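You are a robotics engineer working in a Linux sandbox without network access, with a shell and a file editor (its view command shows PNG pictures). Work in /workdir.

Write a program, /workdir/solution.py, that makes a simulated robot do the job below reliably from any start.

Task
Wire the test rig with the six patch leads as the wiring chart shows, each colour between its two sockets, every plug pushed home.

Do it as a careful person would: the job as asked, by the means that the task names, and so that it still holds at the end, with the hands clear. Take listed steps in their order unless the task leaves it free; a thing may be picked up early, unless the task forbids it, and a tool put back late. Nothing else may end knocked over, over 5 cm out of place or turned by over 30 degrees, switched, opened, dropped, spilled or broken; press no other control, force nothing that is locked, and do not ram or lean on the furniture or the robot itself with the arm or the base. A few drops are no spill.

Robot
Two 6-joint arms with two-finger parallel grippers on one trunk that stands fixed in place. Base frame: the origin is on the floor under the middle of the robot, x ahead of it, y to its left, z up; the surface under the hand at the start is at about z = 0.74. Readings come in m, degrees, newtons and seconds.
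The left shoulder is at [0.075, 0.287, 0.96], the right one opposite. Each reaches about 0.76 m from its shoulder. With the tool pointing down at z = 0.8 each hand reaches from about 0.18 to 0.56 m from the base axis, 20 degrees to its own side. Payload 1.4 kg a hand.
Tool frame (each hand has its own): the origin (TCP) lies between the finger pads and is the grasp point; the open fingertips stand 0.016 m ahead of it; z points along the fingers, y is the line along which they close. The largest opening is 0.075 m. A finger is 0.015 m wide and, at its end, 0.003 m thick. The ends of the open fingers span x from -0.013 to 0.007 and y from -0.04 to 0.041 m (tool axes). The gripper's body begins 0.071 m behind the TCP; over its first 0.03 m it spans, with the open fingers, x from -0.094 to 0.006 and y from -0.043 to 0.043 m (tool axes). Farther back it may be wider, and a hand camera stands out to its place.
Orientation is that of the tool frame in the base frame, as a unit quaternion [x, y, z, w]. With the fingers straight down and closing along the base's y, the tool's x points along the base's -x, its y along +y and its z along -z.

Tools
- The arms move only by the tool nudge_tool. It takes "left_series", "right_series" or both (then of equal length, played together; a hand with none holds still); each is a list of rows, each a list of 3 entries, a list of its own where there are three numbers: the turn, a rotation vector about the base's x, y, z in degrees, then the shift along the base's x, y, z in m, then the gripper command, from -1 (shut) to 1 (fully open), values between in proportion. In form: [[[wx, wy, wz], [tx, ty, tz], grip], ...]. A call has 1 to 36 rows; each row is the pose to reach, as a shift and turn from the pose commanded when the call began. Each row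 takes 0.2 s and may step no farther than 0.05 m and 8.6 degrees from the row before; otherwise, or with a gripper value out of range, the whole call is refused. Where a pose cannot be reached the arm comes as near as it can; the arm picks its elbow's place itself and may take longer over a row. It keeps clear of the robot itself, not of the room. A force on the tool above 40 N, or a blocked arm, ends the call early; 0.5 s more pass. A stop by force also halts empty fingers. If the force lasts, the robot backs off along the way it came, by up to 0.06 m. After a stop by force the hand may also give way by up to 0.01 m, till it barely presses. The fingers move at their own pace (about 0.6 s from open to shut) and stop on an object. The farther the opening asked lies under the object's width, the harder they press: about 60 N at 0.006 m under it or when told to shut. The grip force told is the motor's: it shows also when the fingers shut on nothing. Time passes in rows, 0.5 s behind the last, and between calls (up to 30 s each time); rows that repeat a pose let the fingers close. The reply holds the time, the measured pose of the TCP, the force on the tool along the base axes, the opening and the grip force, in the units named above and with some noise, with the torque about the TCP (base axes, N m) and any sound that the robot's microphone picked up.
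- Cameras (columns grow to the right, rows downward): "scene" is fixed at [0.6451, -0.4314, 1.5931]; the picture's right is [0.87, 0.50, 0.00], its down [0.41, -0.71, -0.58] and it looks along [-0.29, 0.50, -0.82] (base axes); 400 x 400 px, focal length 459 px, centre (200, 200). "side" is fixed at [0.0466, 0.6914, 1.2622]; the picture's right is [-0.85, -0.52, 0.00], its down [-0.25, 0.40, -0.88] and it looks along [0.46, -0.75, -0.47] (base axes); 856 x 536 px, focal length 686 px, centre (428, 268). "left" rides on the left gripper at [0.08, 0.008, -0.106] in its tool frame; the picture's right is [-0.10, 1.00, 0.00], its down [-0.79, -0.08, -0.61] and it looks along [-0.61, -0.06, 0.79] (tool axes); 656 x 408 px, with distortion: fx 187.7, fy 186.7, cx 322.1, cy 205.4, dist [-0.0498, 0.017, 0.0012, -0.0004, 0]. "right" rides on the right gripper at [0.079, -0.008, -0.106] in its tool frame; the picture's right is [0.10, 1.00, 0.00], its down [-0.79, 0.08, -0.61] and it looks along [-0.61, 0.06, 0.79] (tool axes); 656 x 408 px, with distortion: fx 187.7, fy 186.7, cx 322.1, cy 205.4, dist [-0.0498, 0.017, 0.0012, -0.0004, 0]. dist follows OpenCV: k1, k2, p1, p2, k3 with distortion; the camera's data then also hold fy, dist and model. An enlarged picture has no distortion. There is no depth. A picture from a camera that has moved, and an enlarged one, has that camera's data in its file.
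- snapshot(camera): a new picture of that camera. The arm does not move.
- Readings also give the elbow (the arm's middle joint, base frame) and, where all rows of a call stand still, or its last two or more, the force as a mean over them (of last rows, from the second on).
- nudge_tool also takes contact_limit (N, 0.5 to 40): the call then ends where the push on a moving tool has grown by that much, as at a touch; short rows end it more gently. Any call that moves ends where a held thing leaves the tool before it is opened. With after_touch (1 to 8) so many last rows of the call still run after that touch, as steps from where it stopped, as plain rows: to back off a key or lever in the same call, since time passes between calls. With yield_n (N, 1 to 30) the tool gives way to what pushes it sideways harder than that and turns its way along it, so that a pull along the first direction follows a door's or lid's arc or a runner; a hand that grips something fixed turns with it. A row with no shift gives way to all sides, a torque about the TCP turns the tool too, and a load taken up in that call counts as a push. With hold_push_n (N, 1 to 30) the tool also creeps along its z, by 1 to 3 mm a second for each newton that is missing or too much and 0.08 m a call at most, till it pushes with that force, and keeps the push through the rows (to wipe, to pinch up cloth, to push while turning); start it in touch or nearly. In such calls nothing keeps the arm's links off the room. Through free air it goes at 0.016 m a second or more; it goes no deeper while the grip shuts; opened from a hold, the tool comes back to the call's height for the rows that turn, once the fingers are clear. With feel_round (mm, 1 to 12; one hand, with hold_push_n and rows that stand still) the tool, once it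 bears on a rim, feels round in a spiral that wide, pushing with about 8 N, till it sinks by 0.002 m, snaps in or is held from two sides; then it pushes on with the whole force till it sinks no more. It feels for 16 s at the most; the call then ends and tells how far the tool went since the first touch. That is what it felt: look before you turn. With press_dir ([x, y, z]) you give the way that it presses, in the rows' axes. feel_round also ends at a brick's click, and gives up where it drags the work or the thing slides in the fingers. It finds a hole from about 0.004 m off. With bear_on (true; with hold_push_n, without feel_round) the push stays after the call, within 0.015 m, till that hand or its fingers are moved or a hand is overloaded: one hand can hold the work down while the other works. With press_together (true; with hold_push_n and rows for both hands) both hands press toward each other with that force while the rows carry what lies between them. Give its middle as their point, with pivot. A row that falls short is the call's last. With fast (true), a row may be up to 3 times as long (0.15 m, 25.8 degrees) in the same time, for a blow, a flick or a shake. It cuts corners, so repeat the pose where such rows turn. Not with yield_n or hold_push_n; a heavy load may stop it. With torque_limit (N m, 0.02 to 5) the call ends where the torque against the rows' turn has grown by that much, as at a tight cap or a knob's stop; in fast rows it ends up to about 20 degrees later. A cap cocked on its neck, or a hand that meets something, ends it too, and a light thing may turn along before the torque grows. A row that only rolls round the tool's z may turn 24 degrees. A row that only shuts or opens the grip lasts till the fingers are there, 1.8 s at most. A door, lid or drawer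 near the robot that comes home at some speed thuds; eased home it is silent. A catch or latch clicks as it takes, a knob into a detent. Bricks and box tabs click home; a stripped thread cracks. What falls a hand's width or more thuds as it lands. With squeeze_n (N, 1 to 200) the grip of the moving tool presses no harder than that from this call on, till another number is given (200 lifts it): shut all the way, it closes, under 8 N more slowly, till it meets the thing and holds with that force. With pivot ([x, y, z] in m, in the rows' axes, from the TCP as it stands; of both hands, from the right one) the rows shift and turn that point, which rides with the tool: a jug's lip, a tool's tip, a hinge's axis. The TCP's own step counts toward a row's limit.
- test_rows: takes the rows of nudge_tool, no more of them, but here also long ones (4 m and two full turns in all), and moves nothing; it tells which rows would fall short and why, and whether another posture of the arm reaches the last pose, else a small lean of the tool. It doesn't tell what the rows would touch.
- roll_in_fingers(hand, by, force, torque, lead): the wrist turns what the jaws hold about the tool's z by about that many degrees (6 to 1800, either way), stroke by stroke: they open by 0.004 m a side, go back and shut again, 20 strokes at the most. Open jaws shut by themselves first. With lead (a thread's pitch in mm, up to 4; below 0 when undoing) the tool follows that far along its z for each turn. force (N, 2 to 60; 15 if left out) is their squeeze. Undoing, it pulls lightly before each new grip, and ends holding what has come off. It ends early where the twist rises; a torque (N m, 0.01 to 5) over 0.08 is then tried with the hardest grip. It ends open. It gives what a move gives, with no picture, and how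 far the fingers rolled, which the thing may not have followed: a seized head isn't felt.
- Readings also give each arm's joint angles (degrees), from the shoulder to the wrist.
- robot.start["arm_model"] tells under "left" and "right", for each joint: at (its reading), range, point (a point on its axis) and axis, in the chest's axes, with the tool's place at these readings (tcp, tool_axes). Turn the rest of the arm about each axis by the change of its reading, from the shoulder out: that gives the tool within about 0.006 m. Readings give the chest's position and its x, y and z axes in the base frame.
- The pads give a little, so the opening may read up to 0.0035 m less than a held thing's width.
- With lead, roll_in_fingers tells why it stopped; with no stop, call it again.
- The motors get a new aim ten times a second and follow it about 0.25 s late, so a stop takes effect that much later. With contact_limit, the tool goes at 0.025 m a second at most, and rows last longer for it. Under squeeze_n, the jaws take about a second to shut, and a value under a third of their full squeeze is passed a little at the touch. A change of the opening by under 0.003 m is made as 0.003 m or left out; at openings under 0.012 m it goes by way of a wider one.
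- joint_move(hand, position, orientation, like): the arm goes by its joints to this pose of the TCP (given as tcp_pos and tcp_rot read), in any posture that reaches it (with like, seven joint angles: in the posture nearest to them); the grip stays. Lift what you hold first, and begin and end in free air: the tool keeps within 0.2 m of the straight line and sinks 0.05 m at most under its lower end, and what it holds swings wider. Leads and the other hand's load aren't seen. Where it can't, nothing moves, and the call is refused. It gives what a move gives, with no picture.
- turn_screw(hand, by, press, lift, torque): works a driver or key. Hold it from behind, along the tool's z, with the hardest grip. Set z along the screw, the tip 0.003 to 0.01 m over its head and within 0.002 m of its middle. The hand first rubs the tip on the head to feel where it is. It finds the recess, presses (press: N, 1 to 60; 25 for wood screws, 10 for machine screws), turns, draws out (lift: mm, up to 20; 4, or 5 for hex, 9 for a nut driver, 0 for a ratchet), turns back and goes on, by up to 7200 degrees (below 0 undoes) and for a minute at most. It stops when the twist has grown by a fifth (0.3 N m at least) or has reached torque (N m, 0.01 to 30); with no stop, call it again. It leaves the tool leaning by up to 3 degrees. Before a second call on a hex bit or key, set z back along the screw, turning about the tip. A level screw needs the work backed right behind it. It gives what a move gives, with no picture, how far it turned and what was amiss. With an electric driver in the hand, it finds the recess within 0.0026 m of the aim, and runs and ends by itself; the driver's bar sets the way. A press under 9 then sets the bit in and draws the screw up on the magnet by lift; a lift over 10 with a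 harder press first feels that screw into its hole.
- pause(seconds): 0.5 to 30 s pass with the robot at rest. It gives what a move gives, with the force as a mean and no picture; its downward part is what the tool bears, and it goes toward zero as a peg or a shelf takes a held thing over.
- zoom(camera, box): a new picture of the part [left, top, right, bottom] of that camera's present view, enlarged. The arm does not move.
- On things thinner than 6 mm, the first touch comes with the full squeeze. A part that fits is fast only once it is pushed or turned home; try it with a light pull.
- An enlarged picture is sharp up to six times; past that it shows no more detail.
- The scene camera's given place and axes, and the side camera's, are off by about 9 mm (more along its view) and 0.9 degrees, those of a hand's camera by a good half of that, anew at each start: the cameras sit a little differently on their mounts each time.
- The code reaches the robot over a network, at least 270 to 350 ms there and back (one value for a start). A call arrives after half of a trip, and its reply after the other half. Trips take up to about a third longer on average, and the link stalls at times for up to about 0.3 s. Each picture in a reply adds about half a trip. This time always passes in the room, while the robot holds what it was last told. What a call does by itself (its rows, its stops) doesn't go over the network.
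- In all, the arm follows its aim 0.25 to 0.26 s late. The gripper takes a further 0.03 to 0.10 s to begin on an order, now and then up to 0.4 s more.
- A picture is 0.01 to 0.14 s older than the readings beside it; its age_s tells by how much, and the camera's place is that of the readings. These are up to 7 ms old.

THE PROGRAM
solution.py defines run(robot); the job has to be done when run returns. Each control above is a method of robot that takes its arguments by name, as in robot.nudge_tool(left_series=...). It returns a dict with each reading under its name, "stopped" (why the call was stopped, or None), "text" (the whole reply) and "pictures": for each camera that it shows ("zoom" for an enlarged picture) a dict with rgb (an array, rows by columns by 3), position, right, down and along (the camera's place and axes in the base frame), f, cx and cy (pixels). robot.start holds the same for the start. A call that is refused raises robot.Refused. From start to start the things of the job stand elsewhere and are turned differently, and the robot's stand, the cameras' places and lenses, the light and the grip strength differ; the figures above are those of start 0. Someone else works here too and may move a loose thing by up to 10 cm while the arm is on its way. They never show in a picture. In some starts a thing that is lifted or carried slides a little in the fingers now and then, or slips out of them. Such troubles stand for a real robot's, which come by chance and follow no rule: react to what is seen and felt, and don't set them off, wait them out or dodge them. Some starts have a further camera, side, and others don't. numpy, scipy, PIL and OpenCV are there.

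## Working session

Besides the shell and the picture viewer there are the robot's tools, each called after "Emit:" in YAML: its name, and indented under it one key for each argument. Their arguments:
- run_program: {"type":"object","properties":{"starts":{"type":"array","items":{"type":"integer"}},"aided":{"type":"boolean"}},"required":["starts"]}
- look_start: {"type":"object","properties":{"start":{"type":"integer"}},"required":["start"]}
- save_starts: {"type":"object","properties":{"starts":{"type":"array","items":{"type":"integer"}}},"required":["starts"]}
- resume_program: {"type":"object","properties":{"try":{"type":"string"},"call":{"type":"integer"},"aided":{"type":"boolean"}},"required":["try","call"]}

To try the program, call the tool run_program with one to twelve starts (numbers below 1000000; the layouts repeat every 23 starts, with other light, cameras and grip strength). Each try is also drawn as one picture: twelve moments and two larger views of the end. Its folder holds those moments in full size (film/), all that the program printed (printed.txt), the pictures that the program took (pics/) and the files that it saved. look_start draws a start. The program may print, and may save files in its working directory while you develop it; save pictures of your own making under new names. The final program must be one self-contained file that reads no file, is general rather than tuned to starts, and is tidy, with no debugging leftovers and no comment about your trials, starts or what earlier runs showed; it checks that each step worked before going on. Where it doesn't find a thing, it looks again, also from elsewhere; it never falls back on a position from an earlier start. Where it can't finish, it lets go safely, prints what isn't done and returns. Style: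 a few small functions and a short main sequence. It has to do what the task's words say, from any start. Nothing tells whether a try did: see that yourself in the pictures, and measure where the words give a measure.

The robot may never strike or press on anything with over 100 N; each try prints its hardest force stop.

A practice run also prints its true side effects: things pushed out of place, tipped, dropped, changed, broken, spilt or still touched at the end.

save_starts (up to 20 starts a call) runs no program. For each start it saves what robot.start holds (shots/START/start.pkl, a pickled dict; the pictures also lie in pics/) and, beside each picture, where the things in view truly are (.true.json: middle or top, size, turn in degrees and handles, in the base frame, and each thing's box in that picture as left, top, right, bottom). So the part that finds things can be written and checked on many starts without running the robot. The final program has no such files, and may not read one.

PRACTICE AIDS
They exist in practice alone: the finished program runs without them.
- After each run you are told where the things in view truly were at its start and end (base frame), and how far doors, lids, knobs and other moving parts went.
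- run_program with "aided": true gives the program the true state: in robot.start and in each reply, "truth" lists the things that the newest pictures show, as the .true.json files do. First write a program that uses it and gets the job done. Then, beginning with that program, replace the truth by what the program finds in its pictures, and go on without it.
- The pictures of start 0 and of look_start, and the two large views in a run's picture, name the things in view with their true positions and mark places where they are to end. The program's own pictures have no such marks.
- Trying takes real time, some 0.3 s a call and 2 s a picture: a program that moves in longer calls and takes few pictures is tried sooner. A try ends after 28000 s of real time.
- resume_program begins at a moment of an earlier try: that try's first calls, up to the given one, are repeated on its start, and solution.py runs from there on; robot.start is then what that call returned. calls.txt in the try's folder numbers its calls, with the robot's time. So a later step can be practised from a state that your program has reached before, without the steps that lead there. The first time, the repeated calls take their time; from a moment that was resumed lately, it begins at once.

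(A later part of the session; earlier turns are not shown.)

```bash
cd /workdir && sed -n 322,336p dev/p1.py && echo ------- && cat dev/p3.py
```

```text
    def finger_parts(self):
        """The corners of blocks that make up the fingers."""
        inner = self.width / 2 - 0.0003
        return carried(np.array([[(x, side * y, z) for z, back, thick in FINGER[k:k + 2] for x in (0.006, back)
                                  for y in (inner, inner + thick)] for side in (1, -1) for k in range(3)]), *self.pose())

    def view(self, picture):
        """The picture with the camera's true pose; the camera's given pose serves as a new reading."""
        camera = View(picture)
        rot = camera.rot @ self.mount[1].T
        self.reading = inverse_kinematics(self.name, camera.place - rot @ self.mount[0], rot)
        return View(picture, *self.camera(self.loaded(self.reading), self.errors))

    def holds(self):
-------


# ---------------------------------------------------------------- finding loose plugs and picking them up

# A lying plug's axis passes through this point of the tool, so far behind the body's front.
PAD, REAR_GRIP = np.array([0.001, 0.0, 0.0105]), 0.0245
HOVER = 0.06 * Z


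class Setback(Exception):
    """A step did not work."""


class NoPlug(Setback):
    """No loose plug lies where a hand can take it."""


def require(condition, otherwise):
    if not condition:
        raise Setback(otherwise)


def slant(way):
    """How many degrees a direction in the tool's axes points from the fingers toward the camera's side."""
    return np.degrees(np.arctan2(way[..., 0], way[..., 2]))


def look_round(bench, name, spot):
    """A wide picture of the table round a spot, from the named hand if the spot is on its side."""
    name = name if spot[1] * SIDE[name] > -0.1 else OTHER[name]
    yaw, lean = choices(range(120, 241, 15), range(-30, 16, 5))
    places, rots = looking_at(spot, leaning(yaw, lean), 0.32)
    best = np.argmin(bench.strain(name, places, rots, gap=0.08) + abs(lean - 10) / 200 + abs(yaw - 180) / 1000)
    bench.bring(name, (places[best], rots[best]))
    return bench.look(name, spot, 0.16)


def loose_plugs(bench, view, colour, spot, half):
    """What looks like a plug of this colour round the spot and is not one that stands in a socket."""
    standing = [view.at_level(bench.socket(socket) + 0.015 * Z, spot[2]) for socket, each in bench.wired.items()
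                if each == colour]
    return [(match, middle, way) for match, middle, way in lying_plugs(view, colour, spot, half)
            if all(distance(middle, each) > 0.02 for each in standing) and bench.to_rig(middle)[0] < CHART_FOOT + 0.05]


def table_spots(bench):
    return [bench.on_table((x, bench.rig[1] / 2 + y)) for y in (0.0, -0.26, 0.28) for x in (0.3, 0.52)]


def survey_table(bench):
    """Notes where each lead's plugs lie and which way they point; two side by side count for more."""
    best = {}
    for spot in table_spots(bench):
        view = look_round(bench, "left" if spot[1] > 0 else "right", spot)
        for colour in COLOURS:
            plugs = loose_plugs(bench, view, colour, spot, 0.2)[:4]
            for match, middle, way in plugs:
                score = match + sum(each - 0.6 for each, other, other_way in plugs
                                    if each > 0.6 and 0 < distance(middle, other) < 0.05 and abs(way @ other_way) > 0.8)
                if score > best.get(colour, 0):
                    best[colour], bench.lying[colour] = score, (middle, way)
    log({c: (round(best[c], 2), m[:2].round(3).tolist()) for c, (m, w) in bench.lying.items()})  #D


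def regrippable(way):
    """Whether a plug that points this way in the fingers leaves its front free for the other hand."""
    return abs(slant(way) - 18) < 83


def best_grasp(bench, name, front, way):
    """The strain and the pose of the best hold on a lying plug's rear."""
    about, lean, roll = choices((0, 180), range(-35, 16, 5), (0, -12, 12))
    rots = turn(np.outer(roll, way)) @ leaning(np.degrees(np.arctan2(way[1], way[0])) + about, lean)
    places = front - REAR_GRIP * way - rots @ PAD
    cost = (np.maximum(bench.strain(name, places, rots, gap=0.008), bench.strain(name, places + HOVER, rots))
            + abs(lean) / 400 + abs(roll) / 100 + 0.5 * ~regrippable(way @ rots))
    return cost.min(), (places[cost.argmin()], rots[cost.argmin()])


def locate(bench, views, colour, near):
    """A loose plug's front and direction from two close views, or None; it may lie raised or tilted."""
    fronts, ways, doubt = [], [], []
    rise, tilt, slide, flip = (each[:, None] for each in choices(np.arange(-4, 56, 2) / 1000, range(-20, 71, 10),
                                                                 np.arange(-6, 7, 2) / 1000, (1, -1)))
    for view in views:
        for _, middle, way in loose_plugs(bench, view, colour, near, 0.07)[:2]:
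            ways.append(turn(tilt * flip * unit(np.cross(way, middle - view.place))) @ way * flip)
            fronts.append(view.at_level(middle, middle[2] + rise) + (BODY_LENGTH / 2 + slide) * ways[-1])
            doubt.append((abs(rise) * 2 + abs(tilt) / 500 + 3 * distance(middle, near))[:, 0])
    if not fronts:
        return None

    def on_the_table(front, way):
        return 0.7 * np.arcsinh([(front[2] - near[2]) / 0.001, way[2] / 0.05])

    front, way, match, end = fit_plug(views, colour, *map(np.concatenate, (fronts, ways, doubt)), on_the_table)
    log('  located', front, way, 'up', front[2] - near[2], match, end)  #D
    return (front, way) if match > 0.62 and end > 0.3 and front[2] > near[2] - 0.006 else None


def look_closely(bench, name, colour, middle, way):
    """Looks from two sides at what seemed a plug; tells its front and direction, or None if it is none."""
    bench.arms[name].opening = OPEN
    place, rot = best_grasp(bench, name, middle + BODY_LENGTH / 2 * way, way)[1]
    asides, views = place + HOVER + np.outer((0.07, -0.07), rot[:, 1]), []
    for viewpoint in (asides[bench.strain(name, asides, np.array([rot, rot]), 30, 0.06).argmin()], place + HOVER):
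        bench.bring(name, (viewpoint, rot))
        views.append(bench.look(name, middle, 0.055))
    return locate(bench, views, colour, middle)


def pick(bench, name, front, way):
    """Picks a lying plug up by its rear."""
    arm = bench.arms[name]
    place, rot = best_grasp(bench, name, front, way)[1]
    if np.linalg.norm(turn_between(arm.pose()[1], rot)) > 20 or distance(arm.pose()[0], place + HOVER) > 0.025:
        bench.travel(**{name: (place + HOVER, rot)})
    error = bench.settle(name, (place + 0.014 * Z, rot), 0.002)
    require(error < 0.005, "the hand does not get to the plug")
    bench.move(name, (place, rot), 0.005)
    bench.grip(name, SHUT)
    log('  shut', bench.reply['time'], name, slant(way @ rot), error, (arm.pose()[0] - place) * 1000, arm.width)  #D
    place, rot = arm.pose()
    arm.plug = (front - place) @ rot * [1, 0, 1], unit(way @ rot * [1, 0, 1])
    if not arm.holds():
        bench.grip(name, OPEN)
    bench.shift(name, HOVER)
    require(arm.holds(), "the fingers missed the plug")


def fetch(bench, name, colour, spots):
    """Looks round these spots for a loose plug and picks it up, with the named hand if it reaches; tells the hand."""
    for spot in spots:
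        options = []
        for match, middle, way in loose_plugs(bench, look_round(bench, name, spot), colour, spot, 0.2)[:5]:
            costs = {hand: best_grasp(bench, hand, middle + BODY_LENGTH / 2 * way, way)[0] for hand in SIDE}
            hand = min(SIDE, key=lambda hand: costs[hand] + 0.6 * (hand != name))
            if match > 0.6: log('  option', np.float64(match), middle[:2], way[:2].round(2), hand, costs[hand])  #D
            tries = sum(distance(middle, each) < 0.015 for each in bench.tried)
            if match > 0.6 and costs[hand] < 1 and tries < 2:
                options.append((costs[hand] + 0.3 * (hand != name) + 0.5 * tries - 3 * match + distance(middle, spots[0])
                                + 2 * abs(bench.to_rig(middle)[1] - RIG_MIDDLE[1]) + bench.variety(), hand, middle, way))
        for _, hand, middle, way in sorted(options, key=lambda option: option[0])[:2]:
            bench.tried.append(middle)
            plug = look_closely(bench, hand, colour, middle, way)
            if plug and best_grasp(bench, hand, *plug)[0] < 1:
                bench.lying[colour] = bench.on_table(plug[0]), plug[1]
                pick(bench, hand, *plug)
                bench.tried.clear()
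                return hand
    bench.tried.clear()
    raise NoPlug("no loose plug lies within reach")


# ---------------------------------------------------------------- laying leads out

def forward_hands():
    """Many tool axes with the fingers pointing ahead and more or less down."""
    yaw, pitch, roll = (each[:, None] for each in choices(range(-40, 41, 10), range(105, 161, 9), range(-170, 181, 10)))
    return turn(yaw * Z) @ turn(pitch * Y) @ turn(roll * Z)


def before_rig(bench, y):
    """A spot on the strip of table between the robot and the rig."""
    return bench.on_table((max(bench.rig[0] - 0.17, 0.265), y))


def crowding(bench, colour, spot):
    """0 for a spot well away from the other loose leads, and 1 for one on them."""
    gaps = [distance(spot, middle - behind * way) for other, (middle, way) in bench.lying.items() if other != colour
            for behind in (-0.02, 0.0, 0.04, 0.08, 0.12, 0.16)]
    return max(0, 1 - min(gaps, default=1) / 0.07)


def hanging(bench, name, spot, way):
    """The cost and the pose of the hand that hangs the held lead over this spot, its cable leaving the hand this way."""
    arm, rots = bench.arms[name], forward_hands()
    rears = rots @ -arm.plug[1]
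    places = spot + 0.36 * Z - 0.065 * rears - rots @ (arm.plug[0] - REAR_GRIP * arm.plug[1])
    cost = bench.strain(name, places, rots) + 0.3 * (1 - rears @ way) + 0.05 * np.linalg.norm(rots - arm.pose()[1], axis=(1, 2))
    return cost.min(), (places[cost.argmin()], rots[cost.argmin()])


def lay_out(bench, name, colour, spot, way):
    """Lifts the held lead till it hangs free, and sets its other plug down on this spot, to point this way."""
    arm = bench.arms[name]
    strain, lifted = hanging(bench, name, before_rig(bench, arm.pose()[0][1]), way)
    cost, pose = hanging(bench, name, spot, way)
    log('  lay out', name, spot[:2], way[:2], cost, pose[0], pose[1] @ -arm.plug[1], pose[1][:, 0])  #D
    if strain < 0.8 and distance(lifted[0], pose[0]) > 0.1:
        bench.bring(name, lifted)
    bench.bring(name, pose)
    bench.shift(name, -0.05 * Z, 0.012)
    scene(bench, spot + 0.12 * Z, 0.3)  #D
    bench.lying[colour] = spot, way
    require(arm.holds(), "the plug slipped out")


def lay_down(bench, name, colour, taker, near):
    """Lays the held plug on the table before the rig, near this y, where the taker can pick it up."""
    arm, options = bench.arms[name], []
    front, way = arm.plug
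    lean = np.clip(np.sign(slant(way)) * 90 - slant(way), -35, 15)
    for y, yaw in itertools.product(near + np.arange(-0.12, 0.121, 0.03), range(75, 286, 15)):
        spot, rot = before_rig(bench, y), leaning(yaw, lean)
        lowest = min((rot @ point)[2] for point in (front + PIN_LENGTH * way + 0.004 * Z @ rot, front, PAD))
        place = spot - rot @ (front - 0.015 * way) * [1, 1, 0] - (lowest - 0.002) * Z
        lying = unit(rot @ way * [1, 1, 0])
        cost = (bench.strain(name, place, rot, gap=0.015) + bench.strain(name, place + HOVER, rot) + 3 * abs(y - near)
                + best_grasp(bench, taker, spot + 0.015 * lying, lying)[0] + 0.5 * crowding(bench, colour, spot)
                + 0.1 * np.linalg.norm(rot - arm.pose()[1]) + 0.3 * abs(lying[0]) + bench.variety())
        options.append((cost, (spot, lying), place, rot))
    _, bench.lying[colour], place, rot = min(options, key=lambda option: option[0])
    log('  lay down', name, _, *bench.lying[colour])  #D
    bench.bring(name, (place + HOVER, rot))
    bench.move(name, (place, rot), 0.015)
    bench.grip(name, OPEN)
    bench.shift(name, HOVER)


# ---------------------------------------------------------------- turning a plug in the fingers

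def end_on(degrees):
    """The hold for plugging in, with this slant: the body's front and the pin's direction in the tool's axes."""
    way = turn(np.multiply.outer(degrees, Y)) @ Z
    return np.array([0.001, 0.0, 0.016]) + 0.013 * way, way


def measure_held(arm, colour, views, twists):
    """Finds from views, given in the tool's axes, how the plug lies in the fingers; tells whether it was seen."""
    front, way = arm.plug
    grip, across = front - 0.02 * way, np.cross(Y, way)
    twist, slide, shift = choices(twists, range(-10, 11), range(-5, 6))
    ways = turn(np.outer(twist, Y)) @ way
    fronts = grip + (0.02 + slide[:, None] / 1000) * ways + np.outer(shift / 1000, across)

    def as_expected(found, found_way):
        moved = 1000 * (found - 0.02 * found_way - grip)
        return [150 * found[1], 1000 * found_way[1], np.arcsinh(moved @ across), 0.3 * np.arcsinh(moved @ way),
                np.arcsinh(20 * found_way @ across)]

    doubt = abs(twist) / 150 + abs(slide) / 100 + abs(shift) / 40
    *plug, match, end = fit_plug(views, colour, fronts, ways, doubt, as_expected)
    log('  held', (plug[0] - front) * 1000, 'slant', round(slant(way), 1), round(slant(plug[1]), 1), match, end)  #D
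    if end > 0.3:
        arm.plug = plug
    return end > 0.3


def look_at_held(bench, name, camera):
    """A picture of the plug in the named hand, in that hand's axes."""
    arm = bench.arms[name]
    return bench.look(camera, carried(arm.plug[0], *arm.pose())[0], 0.04).relative(*arm.pose())


def vise(pose, plug, side):
    """The helping hand's pose that grips, from this side, the front of a plug held by a hand at this pose."""
    front, way = plug
    rot = axes(-way, unit(side * (Y - way * way[..., 1:2])))
    return pose[0] + (pose[1] @ (front - rot @ [-0.002, 0.0, 0.011])[..., None])[..., 0], pose[1] @ rot


def backed(pose, length):
    return pose[0] - length * pose[1][..., 2], pose[1]


def meeting(bench, name, hold, near):
    """A pose for the holding hand at which the other can take the plug and turn it, and the side it comes from."""
    arm, helper, rots = bench.arms[name], bench.arms[OTHER[name]], forward_hands()
    spots = np.column_stack(choices(np.arange(0.28, 0.47, 0.03), np.arange(-0.2, 0.21, 0.04), (0.87, 0.9)))
    best = (np.inf,)
    for spot in sorted(spots, key=lambda spot: distance(spot, near)):
        if 4 * distance(spot, near) > best[0]:
            break
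        for side in (1, -1):
            pose = spot + 0 * rots[:, 0], rots
            grips = [vise(pose, plug, side) for plug in (arm.plug, hold)]
            margin = np.min([arm.margin(*pose)] + [helper.margin(*backed(grip, back)) for grip in grips for back in (0, 0.05)], axis=0)
            keep = np.argsort(-margin)[:80]
            gap = np.min([bench.clearance(places[keep], turns[keep]) for places, turns in [pose] + grips], axis=0)
            cost = (np.maximum(1 - margin[keep] / 15, 0) ** 2 + np.maximum(1 - gap / 0.07, 0) ** 2) * 3 + 4 * distance(spot, near)
            best = min(best, (cost.min(), (spot, rots[keep[cost.argmin()]]), side), key=lambda option: option[0])
    log('  meeting', best[0], near, best[1][0], best[1][1][:, 2], best[2])  #D
    return best[1:]


def rolling(pose, start, hold, side, count):
    """The helping hand's poses that turn a plug about its rear from one hold to another."""
    parts = np.arange(1, count + 1)[:, None] / count
    ways = turn(parts * (slant(hold[1]) - slant(start[1])) * Y) @ start[1]
    rears = (1 - parts) * (start[0] - 0.025 * start[1]) + parts * (hold[0] - 0.025 * hold[1])
    return vise(pose, (rears + (0.025 + 0.006 * np.sin(np.pi * parts)) * ways, ways), side)


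def regrip(bench, name, colour, hold, near):
    """The other hand holds the plug by its front and turns it, so that this hand can take it end-on."""
    arm, helper = bench.arms[name], bench.arms[OTHER[name]]
    pose, side = meeting(bench, name, hold, near)
    helper.opening = OPEN
    bench.bring(name, pose)
    bench.travel(**{helper.name: backed(vise(pose, arm.plug, side), 0.05)})
    require(arm.holds(), "the plug slipped out")
    views = [look_at_held(bench, name, camera) for camera in SIDE]
    require(measure_held(arm, colour, views, range(-32, 33, 4)), "the plug is not seen in the fingers")
    error = bench.settle(helper.name, vise(arm.pose(), arm.plug, side))
    require(error < 0.005, "the helping hand does not get to the plug")
    helper.plug = (carried(arm.plug[0], *arm.pose())[0] - helper.pose()[0]) @ helper.pose()[1] * [1, 0, 1], -X
    bench.grip(helper.name, SHUT)
    log('  vise', bench.reply['time'], error, helper.plug[0], helper.width); scene(bench, pose[0], 0.3)  #D
    require(helper.holds(), "the helping hand missed the plug")
    bench.grip(name, 0.028)
    bench.follow({helper.name: functools.partial(rolling, arm.pose(), arm.plug, hold, side)}, 10)
    rot = vise(arm.pose(), hold, side)[1]
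    error = bench.settle(helper.name, (carried(hold[0], *arm.pose())[0] - rot @ helper.plug[0], rot))
    arm.plug = (carried(helper.plug[0], *helper.pose())[0] - arm.pose()[0]) @ arm.pose()[1] * [1, 0, 1], hold[1]
    bench.grip(name, SHUT)
    log('  regrip', bench.reply['time'], error, (arm.plug[0] - hold[0]) * 1000, arm.width)  #D
    require(arm.holds(), "the plug was missed in changing the grip")
    bench.grip(helper.name, OPEN)
    bench.move(helper.name, backed(helper.pose(), 0.05))


# ---------------------------------------------------------------- plugging in

# The pushes (N) that set a pin in and send a plug home, the later ones with a rocking of the plug (degrees).
FIRST_PUSH = 11
PUSHES = [(22, 0 * Z), (27, 0 * Z)] + [(force, size * heading(angle)) for force, size in ((30, 2), (33, 4))
                                       for angle in (0, 180, 90, 270, 45, 225, 135, 315)]
CLEAR_RIM = 0.88
SEARCHED = grid(np.zeros(3), 0.005, 0.005, 0.0005).reshape(-1, 3)


def stance(bench, name, socket):
    """The cost, the plug's slant and the hand's heading for plugging into this socket with this hand."""
    hole = bench.socket(socket)
    degrees, yaw = choices(range(20, 46, 5), range(110, 251, 10))
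    rots = leaning(yaw, -degrees)
    places = hole - (rots @ end_on(degrees)[0][..., None])[..., 0]
    facing = np.degrees(np.arctan2(*(hole - arm_base(name))[1::-1])) + 180
    cost = (bench.strain(name, places, rots, gap=0.006) + 2 * bench.strain(name, places + 0.08 * Z, rots, 14)
            + (degrees - 20) / 60 + abs(yaw - facing) / 300 + abs(yaw - 180 - bench.rig[3]) / 600 + bench.variety(len(yaw)) / 2)
    return cost.min(), degrees[cost.argmin()], yaw[cost.argmin()]


def upright(arm, yaw, tips, rocked=0 * Z):
    """The tool's poses that have the held plug upright with its pin's tip at these points."""
    front, way = arm.plug
    rot = turn(rocked) @ leaning(yaw, -slant(way))
    return tips - rot @ (front + PIN_LENGTH * way), rot + 0 * tips[..., None]


def pin_tip(arm):
    """Where the held plug's tip is, allowing for what the gears give under a push."""
    place, rot = arm.pose_at(arm.reading - GEAR_GIVE * (arm.command - arm.reading) / MOTOR_GIVE)
    return place + rot @ (arm.plug[0] + PIN_LENGTH * arm.plug[1])


def push(bench, name, yaw, tip, force, rocked=0 * Z):
    """Presses the held plug down so that it bears with this force once its tip has got to this point."""
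    arm = bench.arms[name]
    joints = arm.joints_for(*upright(arm, yaw, tip, rocked))
    command = joints + levers(name, joints, tip, -force * Z) * (MOTOR_GIVE + GEAR_GIVE)
    rows = int(abs(command - arm.command).max() / 1.2) + 3
    bench.play({name: list(np.linspace(arm.command, command, rows)[1:]) + [command] * 2})
    log('  push', bench.reply['time'], force, rocked[:2].round(), (pin_tip(arm) - tip) @ turn(yaw * Z) * 1000, bench.reply[name + '_force'], arm.width)  #D
    return pin_tip(arm)


def sight_socket(bench, view, socket):
    """Where a socket is as this view shows it, going by its own ring or a clearer one near it."""
    hole = bench.socket(socket)
    best, shift = 0.72, 0 * Z
    for place in map(bench.socket, SOCKETS.keys() - bench.wired.keys()):
        if distance(place, hole) < 0.07:
            ring, match = ring_middle(view, place)
            if match - 2 * distance(place, hole) > best:
                best, shift = match - 2 * distance(place, hole), ring - place
    log('  ring', shift * 1000, best)  #D
    return hole + shift


def next_aim(misses):
    """Where beside its seen place the hole most likely is, after the pin missed it at these offsets."""
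    chance = (1 + (np.linalg.norm(SEARCHED, axis=1) / 0.002) ** 2) ** -3
    for miss in misses:
        chance *= 1 - 0.9 * np.exp(-(distance(SEARCHED, miss) / 0.0015) ** 2)
    return SEARCHED[chance.argmax()]


def enter(bench, name, colour, socket, yaw):
    """Sets the held plug's pin into the socket and tells where the hole is.

    The pin comes in along the camera's line of sight, so that a misjudged distance does not matter."""
    arm, hole, misses, drift = bench.arms[name], bench.socket(socket), [], 0 * Z
    views = [look_at_held(bench, name, name)]
    sight = hole - carried(arm.mount[0], *upright(arm, yaw, hole))[0]
    sight /= -sight[2]
    for attempt in range(12):
        require(arm.holds(), "the plug slipped out")
        if attempt % 4 == 0:
            bench.move(name, upright(arm, yaw, hole - 0.008 * sight + 0.008 * Z), 0.012)
            view = bench.look(name, hole + 0.005 * Z, 0.05)
            measure_held(arm, colour, views + [view.relative(*arm.pose())], (0,))
            hole, views = sight_socket(bench, view, socket), []
        aim = hole + next_aim(misses) - drift
        bench.move(name, upright(arm, yaw, aim - 0.008 * sight), 0.004)
        bench.play({name: arm.commands(*upright(arm, yaw, aim + np.outer(np.linspace(-0.0065, 0.003, 7), sight)))})
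        tip = carried(arm.plug[0] + PIN_LENGTH * arm.plug[1], *arm.pose())[0]
        landed = tip + (tip[2] - hole[2]) * sight
        log('  down', attempt, (aim + drift - hole) @ turn(yaw * Z) * 1000, (landed - hole) @ turn(yaw * Z) * 1000, (tip[2] - hole[2]) * 1000)  #D
        tip = push(bench, name, yaw, np.r_[(tip + aim)[:2] / 2, hole[2] - 0.006], FIRST_PUSH)
        if tip[2] < hole[2] - 0.004:
            log('  in', attempt, (tip - hole) @ turn(yaw * Z) * 1000)  #D
            return np.r_[tip[:2], hole[2]]
        misses.append(landed - hole)
        drift += 0.6 * np.clip(landed - aim - drift, -0.003, 0.003)
    raise Setback("the pin did not find the socket")


def press_home(bench, name, yaw, hole):
    """Pushes the held plug, whose pin is in the hole, till it snaps home and once more; tells whether it did."""
    home = False
    for force, rocked in PUSHES:
        home = bench.heard("snap")
        push(bench, name, yaw, hole - 0.015 * Z, force, rocked * (not home))
        if home:
            break
    push(bench, name, yaw, hole - 0.0135 * Z, 2)
    return bench.heard("snap") or home


def release(bench, name):
    bench.grip(name, OPEN)
    bench.shift(name, 0.08 * Z, 0.02)


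def pull_out(bench, name, yaw, hole):
    """Pulls the held plug out of the hole, no harder than it takes; tells whether it came out."""
    for force in range(6, 37, 3):
        if push(bench, name, yaw, hole - 0.012 * Z, -force)[2] > hole[2] - 0.002:
            bench.move(name, upright(bench.arms[name], yaw, hole + HOVER))
            return bench.heard("pop") or bench.arms[name].holds()
    push(bench, name, yaw, hole - 0.0135 * Z, 0)
    release(bench, name)
    return False


def take_standing(bench, name, socket):
    """Shuts the fingers end-on on the plug that stands in this socket; tells the hand's heading."""
    arm, tip = bench.arms[name], bench.socket(socket) - PIN_LENGTH * Z
    _, degrees, yaw = stance(bench, name, socket)
    arm.plug, arm.opening = end_on(degrees), OPEN
    bench.bring(name, upright(arm, yaw, tip + 0.08 * Z))
    bench.settle(name, upright(arm, yaw, tip + 0.03 * Z))
    bench.settle(name, upright(arm, yaw, tip))
    bench.grip(name, SHUT)
    return yaw


def leave_seated(bench, name, colour, socket):
    """Lets go of a plug that is home and draws back; tells whether no cable is seen caught under it."""
    hole, rims = bench.socket(socket), []
    bench.grip(name, OPEN)
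    for step in (0.08 * Z, 0.05 * SIDE[name] * Y - 0.02 * X, 0 * Z):
        if max(rims, default=0) < CLEAR_RIM or 1:
            view = bench.look(name, hole + 0.008 * Z, 0.04)
            rims.append(rim_shown(view, colour, hole))
            SHOT[0] += 1; dump('r%03d.pkl' % SHOT[0], [view], hole, None, dict(colour=colour))  #D
            bench.shift(name, step, 0.02)
    log('  rims', np.array(rims))  #D
    return max(rims) >= CLEAR_RIM
```

```bash
cd /workdir && cat dev/p4.py && echo ------- && cat dev/dbg.py && echo ------ && cat dev/mk.sh dev/ed.py dev/lo.py dev/sum.py
```

```text
# ---------------------------------------------------------------- the job

WIRING = {
    "yellow": ("video", "monitor video"), "black": ("0 V", "supply -"), "blue": ("right", "speaker right"),
    "white": ("left", "speaker left"), "orange": ("5 V", "ammeter out"), "red": ("ammeter in", "supply +"),
}


def hand_for(bench, colour):
    """The hand that best reaches both of a lead's sockets; the side on which the lead lies breaks a tie."""
    side = bench.lying.get(colour, (X,))[0][1]
    return min(SIDE, key=lambda name: max(stance(bench, name, socket)[0] for socket in WIRING[colour]) - 0.3 * side * SIDE[name])


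def landing(bench, name, colour):
    """Where a lead's free plug is to lie, and pointing which way, while the other one goes into the first socket."""
    socket, options = bench.on_table(bench.socket(WIRING[colour][0])), []
    for aside in (-0.12, -0.08, -0.04, 0.04, 0.08, 0.12):
        spot = before_rig(bench, socket[1] + aside)
        way = unit(spot - socket)
        options.append((hanging(bench, name, spot, way)[0] + best_grasp(bench, name, spot, way)[0] + bench.variety()
                        + 0.5 * crowding(bench, colour, spot) + 2 * abs(abs(aside) - 0.08), spot, way))
    return min(options, key=lambda option: option[0])[1:]


def take(bench, name, colour):
    """Gets a loose plug of this lead into the named hand, by way of the other one or a better place if need be."""
    anchored, y = colour in bench.wired.values(), bench.socket(WIRING[colour][0])[1]
    for _ in range(3):
        last = bench.lying.get(colour, table_spots(bench)[:1])[0]
        spots = [before_rig(bench, y + aside) for aside in (-0.13, 0.13)] if anchored else table_spots(bench)
        hand = fetch(bench, name, colour, [last] + sorted(spots, key=lambda spot: distance(spot, last)))
        usable = hand == name and regrippable(bench.arms[hand].plug[1])
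        if not anchored:
            away = Y * (SIDE[hand] if bench.arms[hand].pose()[0][1] * SIDE[hand] > y * SIDE[hand] else -SIDE[hand])
            lay_out(bench, hand, colour, before_rig(bench, y if usable else 0.0) + 0.1 * away, away)
        if usable:
            return
        lay_down(bench, hand, colour, name, y if anchored else 0.08 * SIDE[name])
    raise NoPlug("the plug cannot be taken in the right way")


def plug_in(bench, name, colour, socket, yaw):
    """Pushes the held plug home in the socket, laying out a lead that is loose; tells whether it looks well seated."""
    approach = HOVER
    if colour not in bench.wired.values():
        lay_out(bench, name, colour, *landing(bench, name, colour))
        approach = 0.03 * (Z - X)
    bench.bring(name, upright(bench.arms[name], yaw, bench.socket(socket) + approach))
    bench.heard("snap")
    hole = enter(bench, name, colour, socket, yaw)
    if not press_home(bench, name, yaw, hole):
        pull_out(bench, name, yaw, hole)
        raise Setback("the plug does not snap home")
    bench.wired[socket] = colour
    return leave_seated(bench, name, colour, socket)


def plug_anew(bench, name, socket):
    """Pulls a seated plug out and plugs it in again."""
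    log('== again', bench.reply['time'], socket)  #D
    yaw = take_standing(bench, name, socket)
    require(pull_out(bench, name, yaw, bench.socket(socket)), "the plug does not come out")
    colour = bench.wired.pop(socket)
    require(bench.arms[name].holds(), "the plug slipped out")
    plug_in(bench, name, colour, socket, yaw)


def connect(bench, name, colour, socket):
    """Puts a loose plug of this colour into the socket."""
    _, degrees, yaw = stance(bench, name, socket)
    log('==', bench.reply['time'], colour, socket, name, _, degrees, yaw, bench.socket(socket))  #D
    take(bench, name, colour)
    regrip(bench, name, colour, end_on(degrees), bench.socket(WIRING[colour][0]) * [1, 1, 0] + [-0.15, 0, 0.88])
    if not plug_in(bench, name, colour, socket, yaw):
        plug_anew(bench, name, socket)
    scene(bench, bench.socket(socket) - 0.06 * X, 0.25); save(bench, socket)  #D


def mend(bench):
    """After a plug was heard to pop out: feels for it, the latest first, and presses it home or counts it as loose."""
    for socket, colour in reversed(list(bench.wired.items())):
        name, hole = hand_for(bench, colour), bench.socket(socket)
        yaw = take_standing(bench, name, socket)
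        if bench.arms[name].holds():
            push(bench, name, yaw, hole - 0.015 * Z, 30)
            push(bench, name, yaw, hole - 0.0135 * Z, 2)
        else:
            del bench.wired[socket]
        release(bench, name)
        if bench.heard("snap") or socket not in bench.wired:
            return


def let_go(bench, taker, colour):
    """After a setback: frees the hands, laying down what one of them holds."""
    holders = sorted((name for name, arm in bench.arms.items() if arm.holds()), key=lambda name: name != taker)[:1]
    for name, arm in bench.arms.items():
        if name not in holders:
            bench.grip(name, OPEN)
            bench.move(name, backed(arm.pose(), 0.04))
    for name in holders:
        bench.shift(name, 0.04 * Z, 0.01)
        lay_down(bench, name, colour, taker, bench.socket(WIRING[colour][0])[1])


def wire(bench, colour):
    """Connects what is open of a lead, starting afresh after each setback and laying it out anew if that is no help."""
    name, stuck = hand_for(bench, colour), False
    for bench.setbacks in range(8):
        seated = [socket for socket in WIRING[colour] if socket in bench.wired]
        try:
            if stuck and len(seated) == 1:
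                plug_anew(bench, name, *seated)
            for socket in WIRING[colour]:
                if socket not in bench.wired:
                    connect(bench, name, colour, socket)
            bench.lying.pop(colour, None)
            return
        except Setback as setback:
            print(f"{colour} lead: {setback}")
            log('SETBACK', bench.reply['time'], setback); scene(bench, bench.from_rig(-0.08 * X), 0.3)  #D
            stuck = isinstance(setback, NoPlug) or bench.setbacks % 4 == 3
            let_go(bench, name, colour)


def run(robot):
    bench = Bench(robot)
    if survey_rig(bench):
        survey_table(bench)
        save(bench, 'surveyed')  #D
        for colour in 2 * list(WIRING):
            wire(bench, colour)
            if bench.heard("pop"):
                mend(bench)
        bench.travel(**{name: parked(name) for name in SIDE})
    left_open = [socket for socket in SOCKETS if socket not in bench.wired]
    print("Not done, no plug is home in: " + ", ".join(left_open) if left_open else "All twelve plugs are home.")
-------


import pickle, time
LOG=open('log.txt','w')
def log(*a):
    print(*[np.round(x,4).tolist() if isinstance(x,(np.ndarray,np.floating)) else x for x in a],file=LOG,flush=True)
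def fixed(robot,cam,point,half):
    v=View(robot.start['pictures'][cam]) if cam in robot.start['pictures'] else View(robot.snapshot(camera=cam)['pictures'][cam])
    size=np.array(v.rgb.shape[1::-1]); r=np.clip(v.focal*half/((point-v.place)@v.rot[:,2]),20,size[1]/2); m=np.clip(v.pixels(point),r,size-r)
    return robot.zoom(camera=cam,box=np.round([*(m-r),*(m+r)]).astype(int).tolist())
def state(b,name,tag=''):
    a=b.arms[name]; r=b.reply
    log(tag,r['time'],name,a.pose()[0],'F',r[name+'_force'],'T',r[name+'_ft_torque'],'w',a.width,r[name+'_grasp_force'],'cmd-q',(a.command-a.reading).round(2),r['stopped'] or '',[l for l in r['text'].split('\n') if not l.startswith(('left_','right_','chest','time','left joints','right joints'))] or '')
def keep(b,fn='bench.pkl'):
    pickle.dump(dict(rig=b.rig,arms={n:(a.errors,a.mount,a.command,a.opening,a.casts,a.plug) for n,a in b.arms.items()},sight=[(s[0].name,)+s[1:] for s in b.sightings]),open(fn,'wb'))
def restore(robot,fn):
    d=pickle.load(open(fn,'rb'))
    for n in ('left','right','side','scene'):
        robot.start.setdefault('pictures',{})[n]=robot.snapshot(camera=n)['pictures'][n]
    robot.start.update({k:v for k,v in robot.pause(seconds=0.5).items() if k!='pictures'})
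    b=Bench(robot); b.rig=d['rig']; b.reply=robot.start
    for n,a in b.arms.items(): a.errors,a.mount,a.command,a.opening,a.casts,a.plug=(d['arms'][n]+(None,))[:6]
    b.sightings=[(b.arms[s[0]],)+s[1:] for s in d['sight']]
    return b
def true_plugs(reply,colour):
    out=[]
    for t in reply.get('truth',[]):
        if t['name']==colour+' plug':
            u=heading(t['yaw']-90); out.append((np.array(t['centre'])+0.009*u,u))
    return out
def tr(b,colour,tag='',name=None,cam='side'):
    r=b.robot.snapshot(camera=cam)
    ts=[t for t in r.get('truth',[]) if t['name']==colour+' plug']
    log('  truth',tag,[(t['centre'],t['yaw'],t.get('tilt')) for t in ts], b.arms[name].pose()[0] if name else '', b.arms[name].width if name else '')
def level(b): return b.rig[2]-RIG_HEIGHT+PLUG_RADIUS
def qfind(b,name,colour,near,half=0.08,move=True):
    near=np.array([near[0],near[1],level(b)]); z=level(b)
    if move:
        poses=[looking_at(near,leaning(180+SIDE[name]*y,l),0.22) for y in (0,-30,30,-60) for l in (-10,-25,5)]
        b.move(**{name:max(poses,key=lambda p:min(joint_margin(name,*p),15))})
    v=b.look(name,near,half); out=[]
    for m,f,u in lying_plugs(v,colour,near,half):
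        out.append(fit_plug([v],[likeness(v.rgb,colour)],f,u,lambda f,u:[3000*(f[2]-z),100*u[2]]))
    log('found',[(f.round(4).tolist(),u.round(2).tolist(),q) for f,u,q in out])
    return out
def watch(b,name,point,yaws=None,leans=(-45,-35,-55),dist=0.26):
    yaws=yaws or (110,100,120,90,130,140)
    for y in yaws:
        for l in leans:
            p=looking_at(point,leaning(180+SIDE[name]*(y-180),l),dist)
            if joint_margin(name,*p)>4 and above_things(*p,0.775):
                b.move(**{name:p}); return True
    log('no watch pose')

SHOT=[0]
def overlay(views,seen,f,u,tag=''):
    ims=[]
    for v,sn in zip(views,seen):
        im=np.ascontiguousarray(np.clip(v.rgb*1.25,0,255).astype(np.uint8)[...,::-1])
        cs,_=cv2.findContours(np.isnan(sn).astype(np.uint8),cv2.RETR_EXTERNAL,cv2.CHAIN_APPROX_SIMPLE); cv2.drawContours(im,[c for c in cs if len(c)>8],-1,(255,0,255),1)
        if f is not None:
            for p in v.pixels(np.vstack([outline(f,u,v.place)[0],f+u*PIN_LENGTH,f-u*0.03])): cv2.circle(im,tuple(np.clip(np.round(p),-999,999).astype(int).tolist()),2,(0,255,0),-1)
        ims.append(im[:,122:534])
    SHOT[0]+=1; cv2.imwrite('o%03d_%s.jpg'%(SHOT[0],tag),np.hstack(ims)); dump('o%03d.pkl'%SHOT[0],views,f,u,dict(colour=tag))
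TRUTH={}
def dump(fn,views,f=None,u=None,extra={}):
    pickle.dump(([(dict(v.picture,rgb=cv2.imencode('.jpg',np.clip(v.rgb*0.85,0,255).astype(np.uint8),[1,95])[1]),v.place,v.rot,v.fingers) for v in views],f,u,dict(extra,truth=TRUTH.get('last'))),open(fn,'wb'))
PLAYS=[]
def torques(b,name):
    a=b.arms[name]; p,R,pts,hs=chain(name,a.reading); F,T=np.array(b.reply[name+'_force']),np.array(b.reply[name+'_ft_torque'])
    return dot(np.cross(p-pts,F)+T,hs)

def notes(r): return [l for l in r['text'].split('\n') if not l.startswith(('left_','right_','chest','time','left joints','right joints','stops so far'))]

def scene(b,point,half):
    v=View(b.robot.start['pictures']['scene']); size=np.array(v.rgb.shape[1::-1]); r=np.clip(v.focal*half/((point-v.place)@v.rot[:,2]),20,size[1]/2); m=np.clip(v.pixels(point),r,size-r)
    im=b.robot.zoom(camera='scene',box=np.round([*(m-r),*(m+r)]).astype(int).tolist())['pictures']['zoom']['rgb']
    SHOT[0]+=1; cv2.imwrite('o%03d_scene.jpg'%SHOT[0],im[...,::-1])
CALLS=[0]
class Counted:
    def __init__(s,r): s.r=r; s.start=r.start; s.Refused=r.Refused
    def __getattr__(s,n):
        f=getattr(s.r,n)
        def g(**k):
            CALLS[0]+=1; r=f(**k)
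            if r.get('pictures'): TRUTH['last']=r.get('truth')
            return r
        return g
def save(b,tag):
    d={k:v for k,v in b.__dict__.items() if k!='robot'}; pickle.dump((d_plain(d),b.robot.start['pictures'],CALLS[0]),open(f'state_{CALLS[0]}.pkl','wb')); log('STATE',CALLS[0],tag)
def d_plain(d):
    d=dict(d); d['arms']={n:a.__dict__ for n,a in d['arms'].items()}; d['sightings']=[(s[0].name,)+s[1:] for s in d['sightings']]; return d
def load(robot,fn):
    d,pics,CALLS[0]=pickle.load(open(fn,'rb')); robot.start['pictures']=pics
    b=Bench.__new__(Bench); arms={}
    for n,x in d['arms'].items(): arms[n]=Arm.__new__(Arm); arms[n].__dict__.update(x)
    b.__dict__.update(d); b.arms=arms; b.robot=robot; b.sightings=[(arms[s[0]],)+s[1:] for s in d['sightings']]
    return b
------
#!/bin/bash
cd /workdir; cat "$@" > solution.py; python3 -m py_compile solution.py
def edit(fn,*pairs):
    fn='/workdir/dev/'+fn; s=open(fn).read()
    for a,b in zip(pairs[::2],pairs[1::2]):
        assert s.count(a)==1,(s.count(a),a)
        s=s.replace(a,b)
    open(fn,'w').write(s)
def between(fn,start,end,new):
    fn='/workdir/dev/'+fn; s=open(fn).read()
    a=s.index(start); b=s.index(end,a) if end else len(s)
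    open(fn,'w').write(s[:a]+new+s[b:])
import pickle,os,glob,sys
os.chdir('/tmp')
exec(open('/workdir/dev/p1.py').read()+open('/workdir/dev/p2.py').read()+open('/workdir/dev/p3.py').read()+open('/workdir/dev/p4.py').read()+open('/workdir/dev/dbg.py').read())
np.set_printoptions(suppress=True,precision=3,linewidth=200,legacy='1.25')
def overlay(*a): pass
def log(*a): pass
class R0: start={}
def bench_of(fn): return load(R0(),fn)
def lo(fn):
    d=pickle.load(open(fn,'rb')); vs,f,u=d[:3]; out=[]
    for pic,p,r,*rest in vs:
        pic=dict(pic,rgb=cv2.imdecode(pic['rgb'],1).astype(np.float32)/0.85); v=View(pic,p,r); v.fingers=rest[0] if rest else []; out.append(v)
    return out,f,u,(d[3] if len(d)>3 else {})
def strip(v,f,u,colour,step=0.0002):
    aside=unit(np.cross(u,v.place-f)); pts=grid(f-0.012*u,0.04,0.012,step,np.column_stack([u,aside,aside]))
    a=np.clip(v.sample(v.rgb,pts),0,255).astype(np.uint8)[...,::-1]; b=np.repeat((np.nan_to_num(v.sample(likeness(v,colour),pts))*255).astype(np.uint8)[...,None],3,2)
    for im in (a,b):
        for k in (-1,1): im[::4,round(60+k*PLUG_RADIUS/step)]=(0,255,0)
        im[260,::4]=(0,255,0)
    return np.hstack([a,b])
import re,sys,glob
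for fn in sorted(glob.glob(f'/workdir/runs/{sys.argv[1]}_*/log.txt')):
    L=open(fn).read().split('\n'); snaps=[]; pecks=[]
    for i,l in enumerate(L):
        if 'heard: snap' in l or "['heard: s" in l:
            n=next((x for x in L[i:] if x.startswith('  push')),None); snaps.append(n.split()[2] if n else '?')
        if l.startswith('  in '): pecks.append(l.split()[1])
    print(fn.split('/')[-2][4:],'snap',' '.join(snaps),'| pecks',''.join(pecks),'| picks',sum(l.startswith('  shut') for l in L),'laydowns',sum(l.startswith('  lay down') for l in L),'|',[l for l in L if l.startswith('END')],'stops',sum('stopped in' in l for l in L),'reach',sum('out of reach' in l for l in L))
    cur=''
    for l in L:
        if l.startswith('== ') and 'again' not in l: cur=' '.join(l.split()[2:5])
        if l.startswith(('SETBACK','NO ROUTE','Traceback')): print('     ',cur,':',l[8:90])
```

```bash
cd /workdir && sed -n 296,312p dev/p1.py && ls dev && cat dev/t21.py && cat dev/t27.py && cat dev/t39.py && ls runs | tail -30
```

```text
        return joints - self.errors[:6] - sag(self.name, joints - self.errors[:6])

    def margin(self, place, rot):
        """How many degrees the joints are from their ends, or the hand from the trunk, at this pose."""
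        joints = inverse_kinematics(self.name, place, rot) - self.errors[:6]
        points = carried(OUTER_POINTS, place, rot)
        from_trunk = (points[..., 0] - np.interp(points[..., 2], *TRUNK_FRONT)).min(axis=-1)
        return np.minimum(np.minimum(joints - JOINT_MIN, JOINT_MAX - joints).min(axis=-1), 400 * from_trunk)

    def route(self, place, rot, count, detour=0 * Z):
        """Poses along a line to this pose, bulging by the detour, with the wrist turning as its joints allow."""
        parts = 1 - np.linspace(1, 0, count + 1)[1:, None] ** 1.35
        start, bulge = self.pose()[0], np.minimum(1, 4 * np.minimum(parts, 1 - parts))
        rots = self.pose_at(self.reading + parts * (self.joints_for(place, rot) - self.reading))[1]
        return start + parts * (place - start) + bulge * detour, rots

    def commands(self, places, rots):
base.py
dbg.py
e10.py
e11.py
e12.py
e13.py
e14.py
e15.py
e16.py
e17.py
e18.py
e2.py
e3.py
e4.py
e5.py
e6.py
e7.py
e8.py
e9.py
ed.py
fit.py
ik.py
kin.py
kin2.py
last.sh
lo.py
m.py
m1.py
mk.sh
mont.py
off.py
ov.sh
p1.py
p2.py
p3.py
p4.py
pnp.pkl
r.sh
rig.py
sum.py
t1.py
t10.py
t11.py
t12.py
t13.py
t14.py
t15.py
t16.py
t17.py
t18.py
t19.py
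t2.py
t20.py
t21.py
t22.py
t23.py
t24.py
t25.py
t26.py
t27.py
t28.py
t29.py
t3.py
t30.py
t31.py
t32.py
t33.py
t34.py
t35.py
t36.py
t37.py
t38.py
t39.py
t4.py
t5.py
t6.py
t7.py
t8.py
t9.py
vik.py
exec(open('/workdir/dev/lo.py').read())
import time,json
L=[]
def log(*a): L.append(a)
b=bench_of('/workdir/runs/024_start0/state_47.pkl'); b.setbacks=0; b.dice=np.random.default_rng(0)
for a in b.arms.values(): a.errors=a.errors*0
worst={}
for s in sorted(map(int,os.listdir('/workdir/shots'))):
    th=[t for f in glob.glob(f'/workdir/shots/{s}/pics/*.true.json') for t in json.load(open(f))['things']]
    pl={c:{tuple(t['centre']):t['yaw'] for t in th if t['name']==c+' plug'} for c in COLOURS}
    out=[]
    b.rig=np.array([2,0,0.776,0]); b.wired={}
    for c in pl:
        if pl[c]:
            r=sorted(min(best_grasp(b,h,np.array(p)+0.009*heading(y-90),heading(y-90))[0] for h in SIDE) for p,y in pl[c].items())
            if r[-1]>0.3: out.append(f'{c} {np.round(r,2)} {list(pl[c])[0][:2]}')
    print(s,out)
for rig in ((0.39,-0.12),(0.39,0.05),(0.45,-0.16),(0.5,0.1),(0.53,-0.1)):
    b.rig=np.array([*rig,0.776,0]); b.wired={}; b.lying={}; print(rig)
    for c in WIRING:
        name=hand_for(b,c); arm=b.arms[name]; out=[]
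        for sk in WIRING[c]: st=stance(b,name,sk); out.append(f'{st[0]:.2f} {st[1]} {st[2]}')
        arm.plug=end_on(st[1]); arm.reading=arm.joints_for(np.array([0.3,0,0.9]),leaning(180,-20)); t=time.time(); sp,w=landing(b,name,c); h=hanging(b,name,sp,w)
        out.append(f'land {sp[:2].round(2)} {w[:2].round(1)} hang {h[0]:.2f} {h[1][0].round(2)} rear {(h[1][1]@-arm.plug[1]).round(1)} cam {h[1][1][:,0].round(1)} grasp {best_grasp(b,name,sp,w)[0]:.2f} t{time.time()-t:.1f}')
        for sk in WIRING[c]: b.wired[sk]=c
        print(' ',c,name,' | '.join(out))
exec(open('/workdir/dev/lo.py').read())
rows=[]
for run in sorted(glob.glob(f'/workdir/runs/{sys.argv[1]}_*')):
    ims=[]
    for fn in sorted(glob.glob(run+'/r*.pkl')):
        (v,),h,u,ex=lo(fn); r=rim_shown(v,ex['colour'],h); p=h+0.006*Z
        c=v.pixels(p); s=v.focal*0.022/((p-v.place)@v.rot[:,2]); M=np.array([[s/65,0,c[0]-s],[0,s/65,c[1]-s]])
        im=np.ascontiguousarray(cv2.warpAffine((255*np.clip(v.rgb/255,0,1)**0.7).astype(np.uint8),M,(130,130),flags=cv2.WARP_INVERSE_MAP|cv2.INTER_LINEAR)[...,::-1])
        cv2.putText(im,'%.2f'%r,(2,12),0,0.45,(0,255,0) if r>=0.88 else (0,0,255),1); ims.append((r,im))
    for k in range(0,len(ims),3):
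        if len(sys.argv)<3 or min(r for r,_ in ims[k:k+3])<float(sys.argv[2]): rows.append(np.hstack([im for _,im in ims[k:k+3]]))
rows+=[0*rows[0]]*(-len(rows)%4)
cv2.imwrite('/workdir/v/a.png',np.vstack([np.hstack(rows[k:k+4]) for k in range(0,len(rows),4)]))
exec(open('/workdir/dev/lo.py').read())
rows=[]
for s,colour,k in ((101,'white',0),(100,'orange',0),(102,'orange',0)):
    run=f'/workdir/runs/027_start{s}'; ims=[]
    fs=[fn for fn in sorted(glob.glob(run+'/r*.pkl')) if lo(fn)[3]['colour']==colour][3*k:3*k+3]
    n=int(fs[0][-7:-4]); prev=[f for f in sorted(glob.glob(run+'/o*.pkl')) if int(f[-7:-4])<n][-1]
    ims.append(lo(prev)[0][-1].rgb[:,122:534]); 
    for fn in fs:
        (v,),h,u,ex=lo(fn); ims.append(v.rgb[:,122:534])
    print(s,[(t['centre'],t.get('tilt')) for t in ex['truth'] if t['name']==colour+' plug'])
    rows.append(np.hstack([cv2.resize((255*np.clip(i/255,0,1)**0.8).astype(np.uint8)[...,::-1],(380,380)) for i in ims]))
cv2.imwrite('/workdir/v/a.png',np.vstack(rows))
023_start39
023_start42
023_start53
023_start56
024_start0
024_start24
024_start28
024_start35
024_start38
024_start39
025_start24
025_start35
025_start38
025_start39
025_start42
025_start53
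026_start39
027_start100
027_start101
027_start102
027_start103
027_start105
027_start106
027_start109
027_start110
027_start94
027_start95
027_start96
027_start98
028_start98
```

```bash
cd /workdir && python3 dev/t39.py && ls runs/027_start101 | head -20 && grep -n "white left" -A28 runs/027_start101/log.txt | cut -c1-170 | head -60
```

```text
101 [([0.27, -0.038, 0.747], 75), ([0.448, -0.088, 0.786], 1)]
100 [([0.498, 0.068, 0.783], 1), ([0.293, 0.163, 0.746], 90)]
102 [([0.237, 0.084, 0.746], 90), ([0.448, 0.069, 0.783], 1)]
calls.txt
film
film.png
log.txt
o001.pkl
o001_yellow.jpg
o002_scene.jpg
o003.pkl
o003_yellow.jpg
o004_scene.jpg
o005_scene.jpg
o006.pkl
o006_yellow.jpg
o010_scene.jpg
o011.pkl
o011_yellow.jpg
o012.pkl
o012_yellow.jpg
o013_scene.jpg
o014.pkl
136:== 682.8 white left right 0.0608 20 200 [0.4498, -0.0963, 0.7766]
137-  option 0.8846 [0.4405, 0.2364] [1.0, 0.0] left 0.075
138-  option 0.8619 [0.4405, 0.2709] [1.0, 0.0] left 0.075
139-  option 0.6821 [0.4135, 0.1734] [0.17, 0.98] right 1.075
140-  located [0.4509, 0.2366, 0.7477] [0.9991, -0.0383, -0.0162] up 0.0012 0.8083 0.9375
141-  shut 702.2 left -64.0692 [0.0007] [1.739, -0.1931, 1.7925] 0.0104
142-  lay out left [0.2815, 0.1] [0.0, 1.0] 0.0973 [0.2924, 0.039, 1.123] [-0.2499, 0.9638, -0.0925] [-0.0429, 0.8751, -0.4821]
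143-  lay down left 0.0695 [0.2815, -0.08, 0.7465] [-0.0, -1.0, -0.0]
144-  option 0.8925 [0.319, 0.052] [0.98, -0.17] right 0.0445
145-  option 0.8901 [0.28, -0.08] [0.64, -0.77] right 0.0
146-  located [0.3316, 0.0482, 0.7467] [0.97, -0.2426, -0.014] up 0.0002 0.8071 1.0
147-  shut 743.5 right 84.1983 [0.0011] [0.098, -0.6849, 0.005] 0.0104
148-  lay out right [0.2815, 0.0037] [0.0, 1.0] 0.0958 [0.2922, -0.0594, 1.1042] [-0.2427, 0.9541, 0.1752] [0.1955, -0.9769, -0.0868]
149-  meeting 0.5152 [0.2998, -0.0963, 0.88] [0.28, 0.0, 0.9] [0.2745, 0.2304, -0.9336] 1
150-  held [-0.4332, -1.0648, 0.7229] slant 84.1 83.1 0.1401 0.875
151-  vise 765.9 [0.0012] [-0.0013, 0.0, 0.0102] 0.0104
152-  regrip 774.6 [0.0007] [-0.6099, -0.0, 0.3579] 0.0106
153-  lay out right [0.2815, -0.0163] [-0.9031, 0.4294] 0.1061 [0.3302, -0.0251, 1.0705] [-0.7482, 0.117, 0.6531] [0.8138, -0.342, 0.4698]
154-  held [0.1407, -0.906, -0.228] slant 20.0 20.3 -0.0312 0.9375
155-  ring [0.0, 0.0, 0.0] 0.72
156-  down 0 [0.0, 0.0, 0.0] [0.9673, 1.0215, 0.0] -0.8548
157-  push 801.5 11 [0.0, 0.0] [-0.3513, -1.5639, -2.3724] [0.3, -0.2, 9.7] 0.0106
158-  in 0 [-0.2873, -1.0823, -8.3724]
159-NOTE 803.7 None ['heard: snap']
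160-  push 803.7 22 [0.0, 0.0] [2.4632, -1.3708, 0.8554] [0.1, -0.5, 22.4] 0.0106
161-  push 805.5 27 [0.0, 0.0] [3.4716, -1.4658, -2.4176] [1.5, -0.3, 26.3] 0.0106
162-  push 808.3 2 [0.0, 0.0] [1.1251, -0.5592, -0.9199] [1.0, -0.1, 1.6] 0.0106
163-  rims [0.9088000059127808, 0.8666999936103821, 0.8621000051498413]
164-STATE 419 left
```

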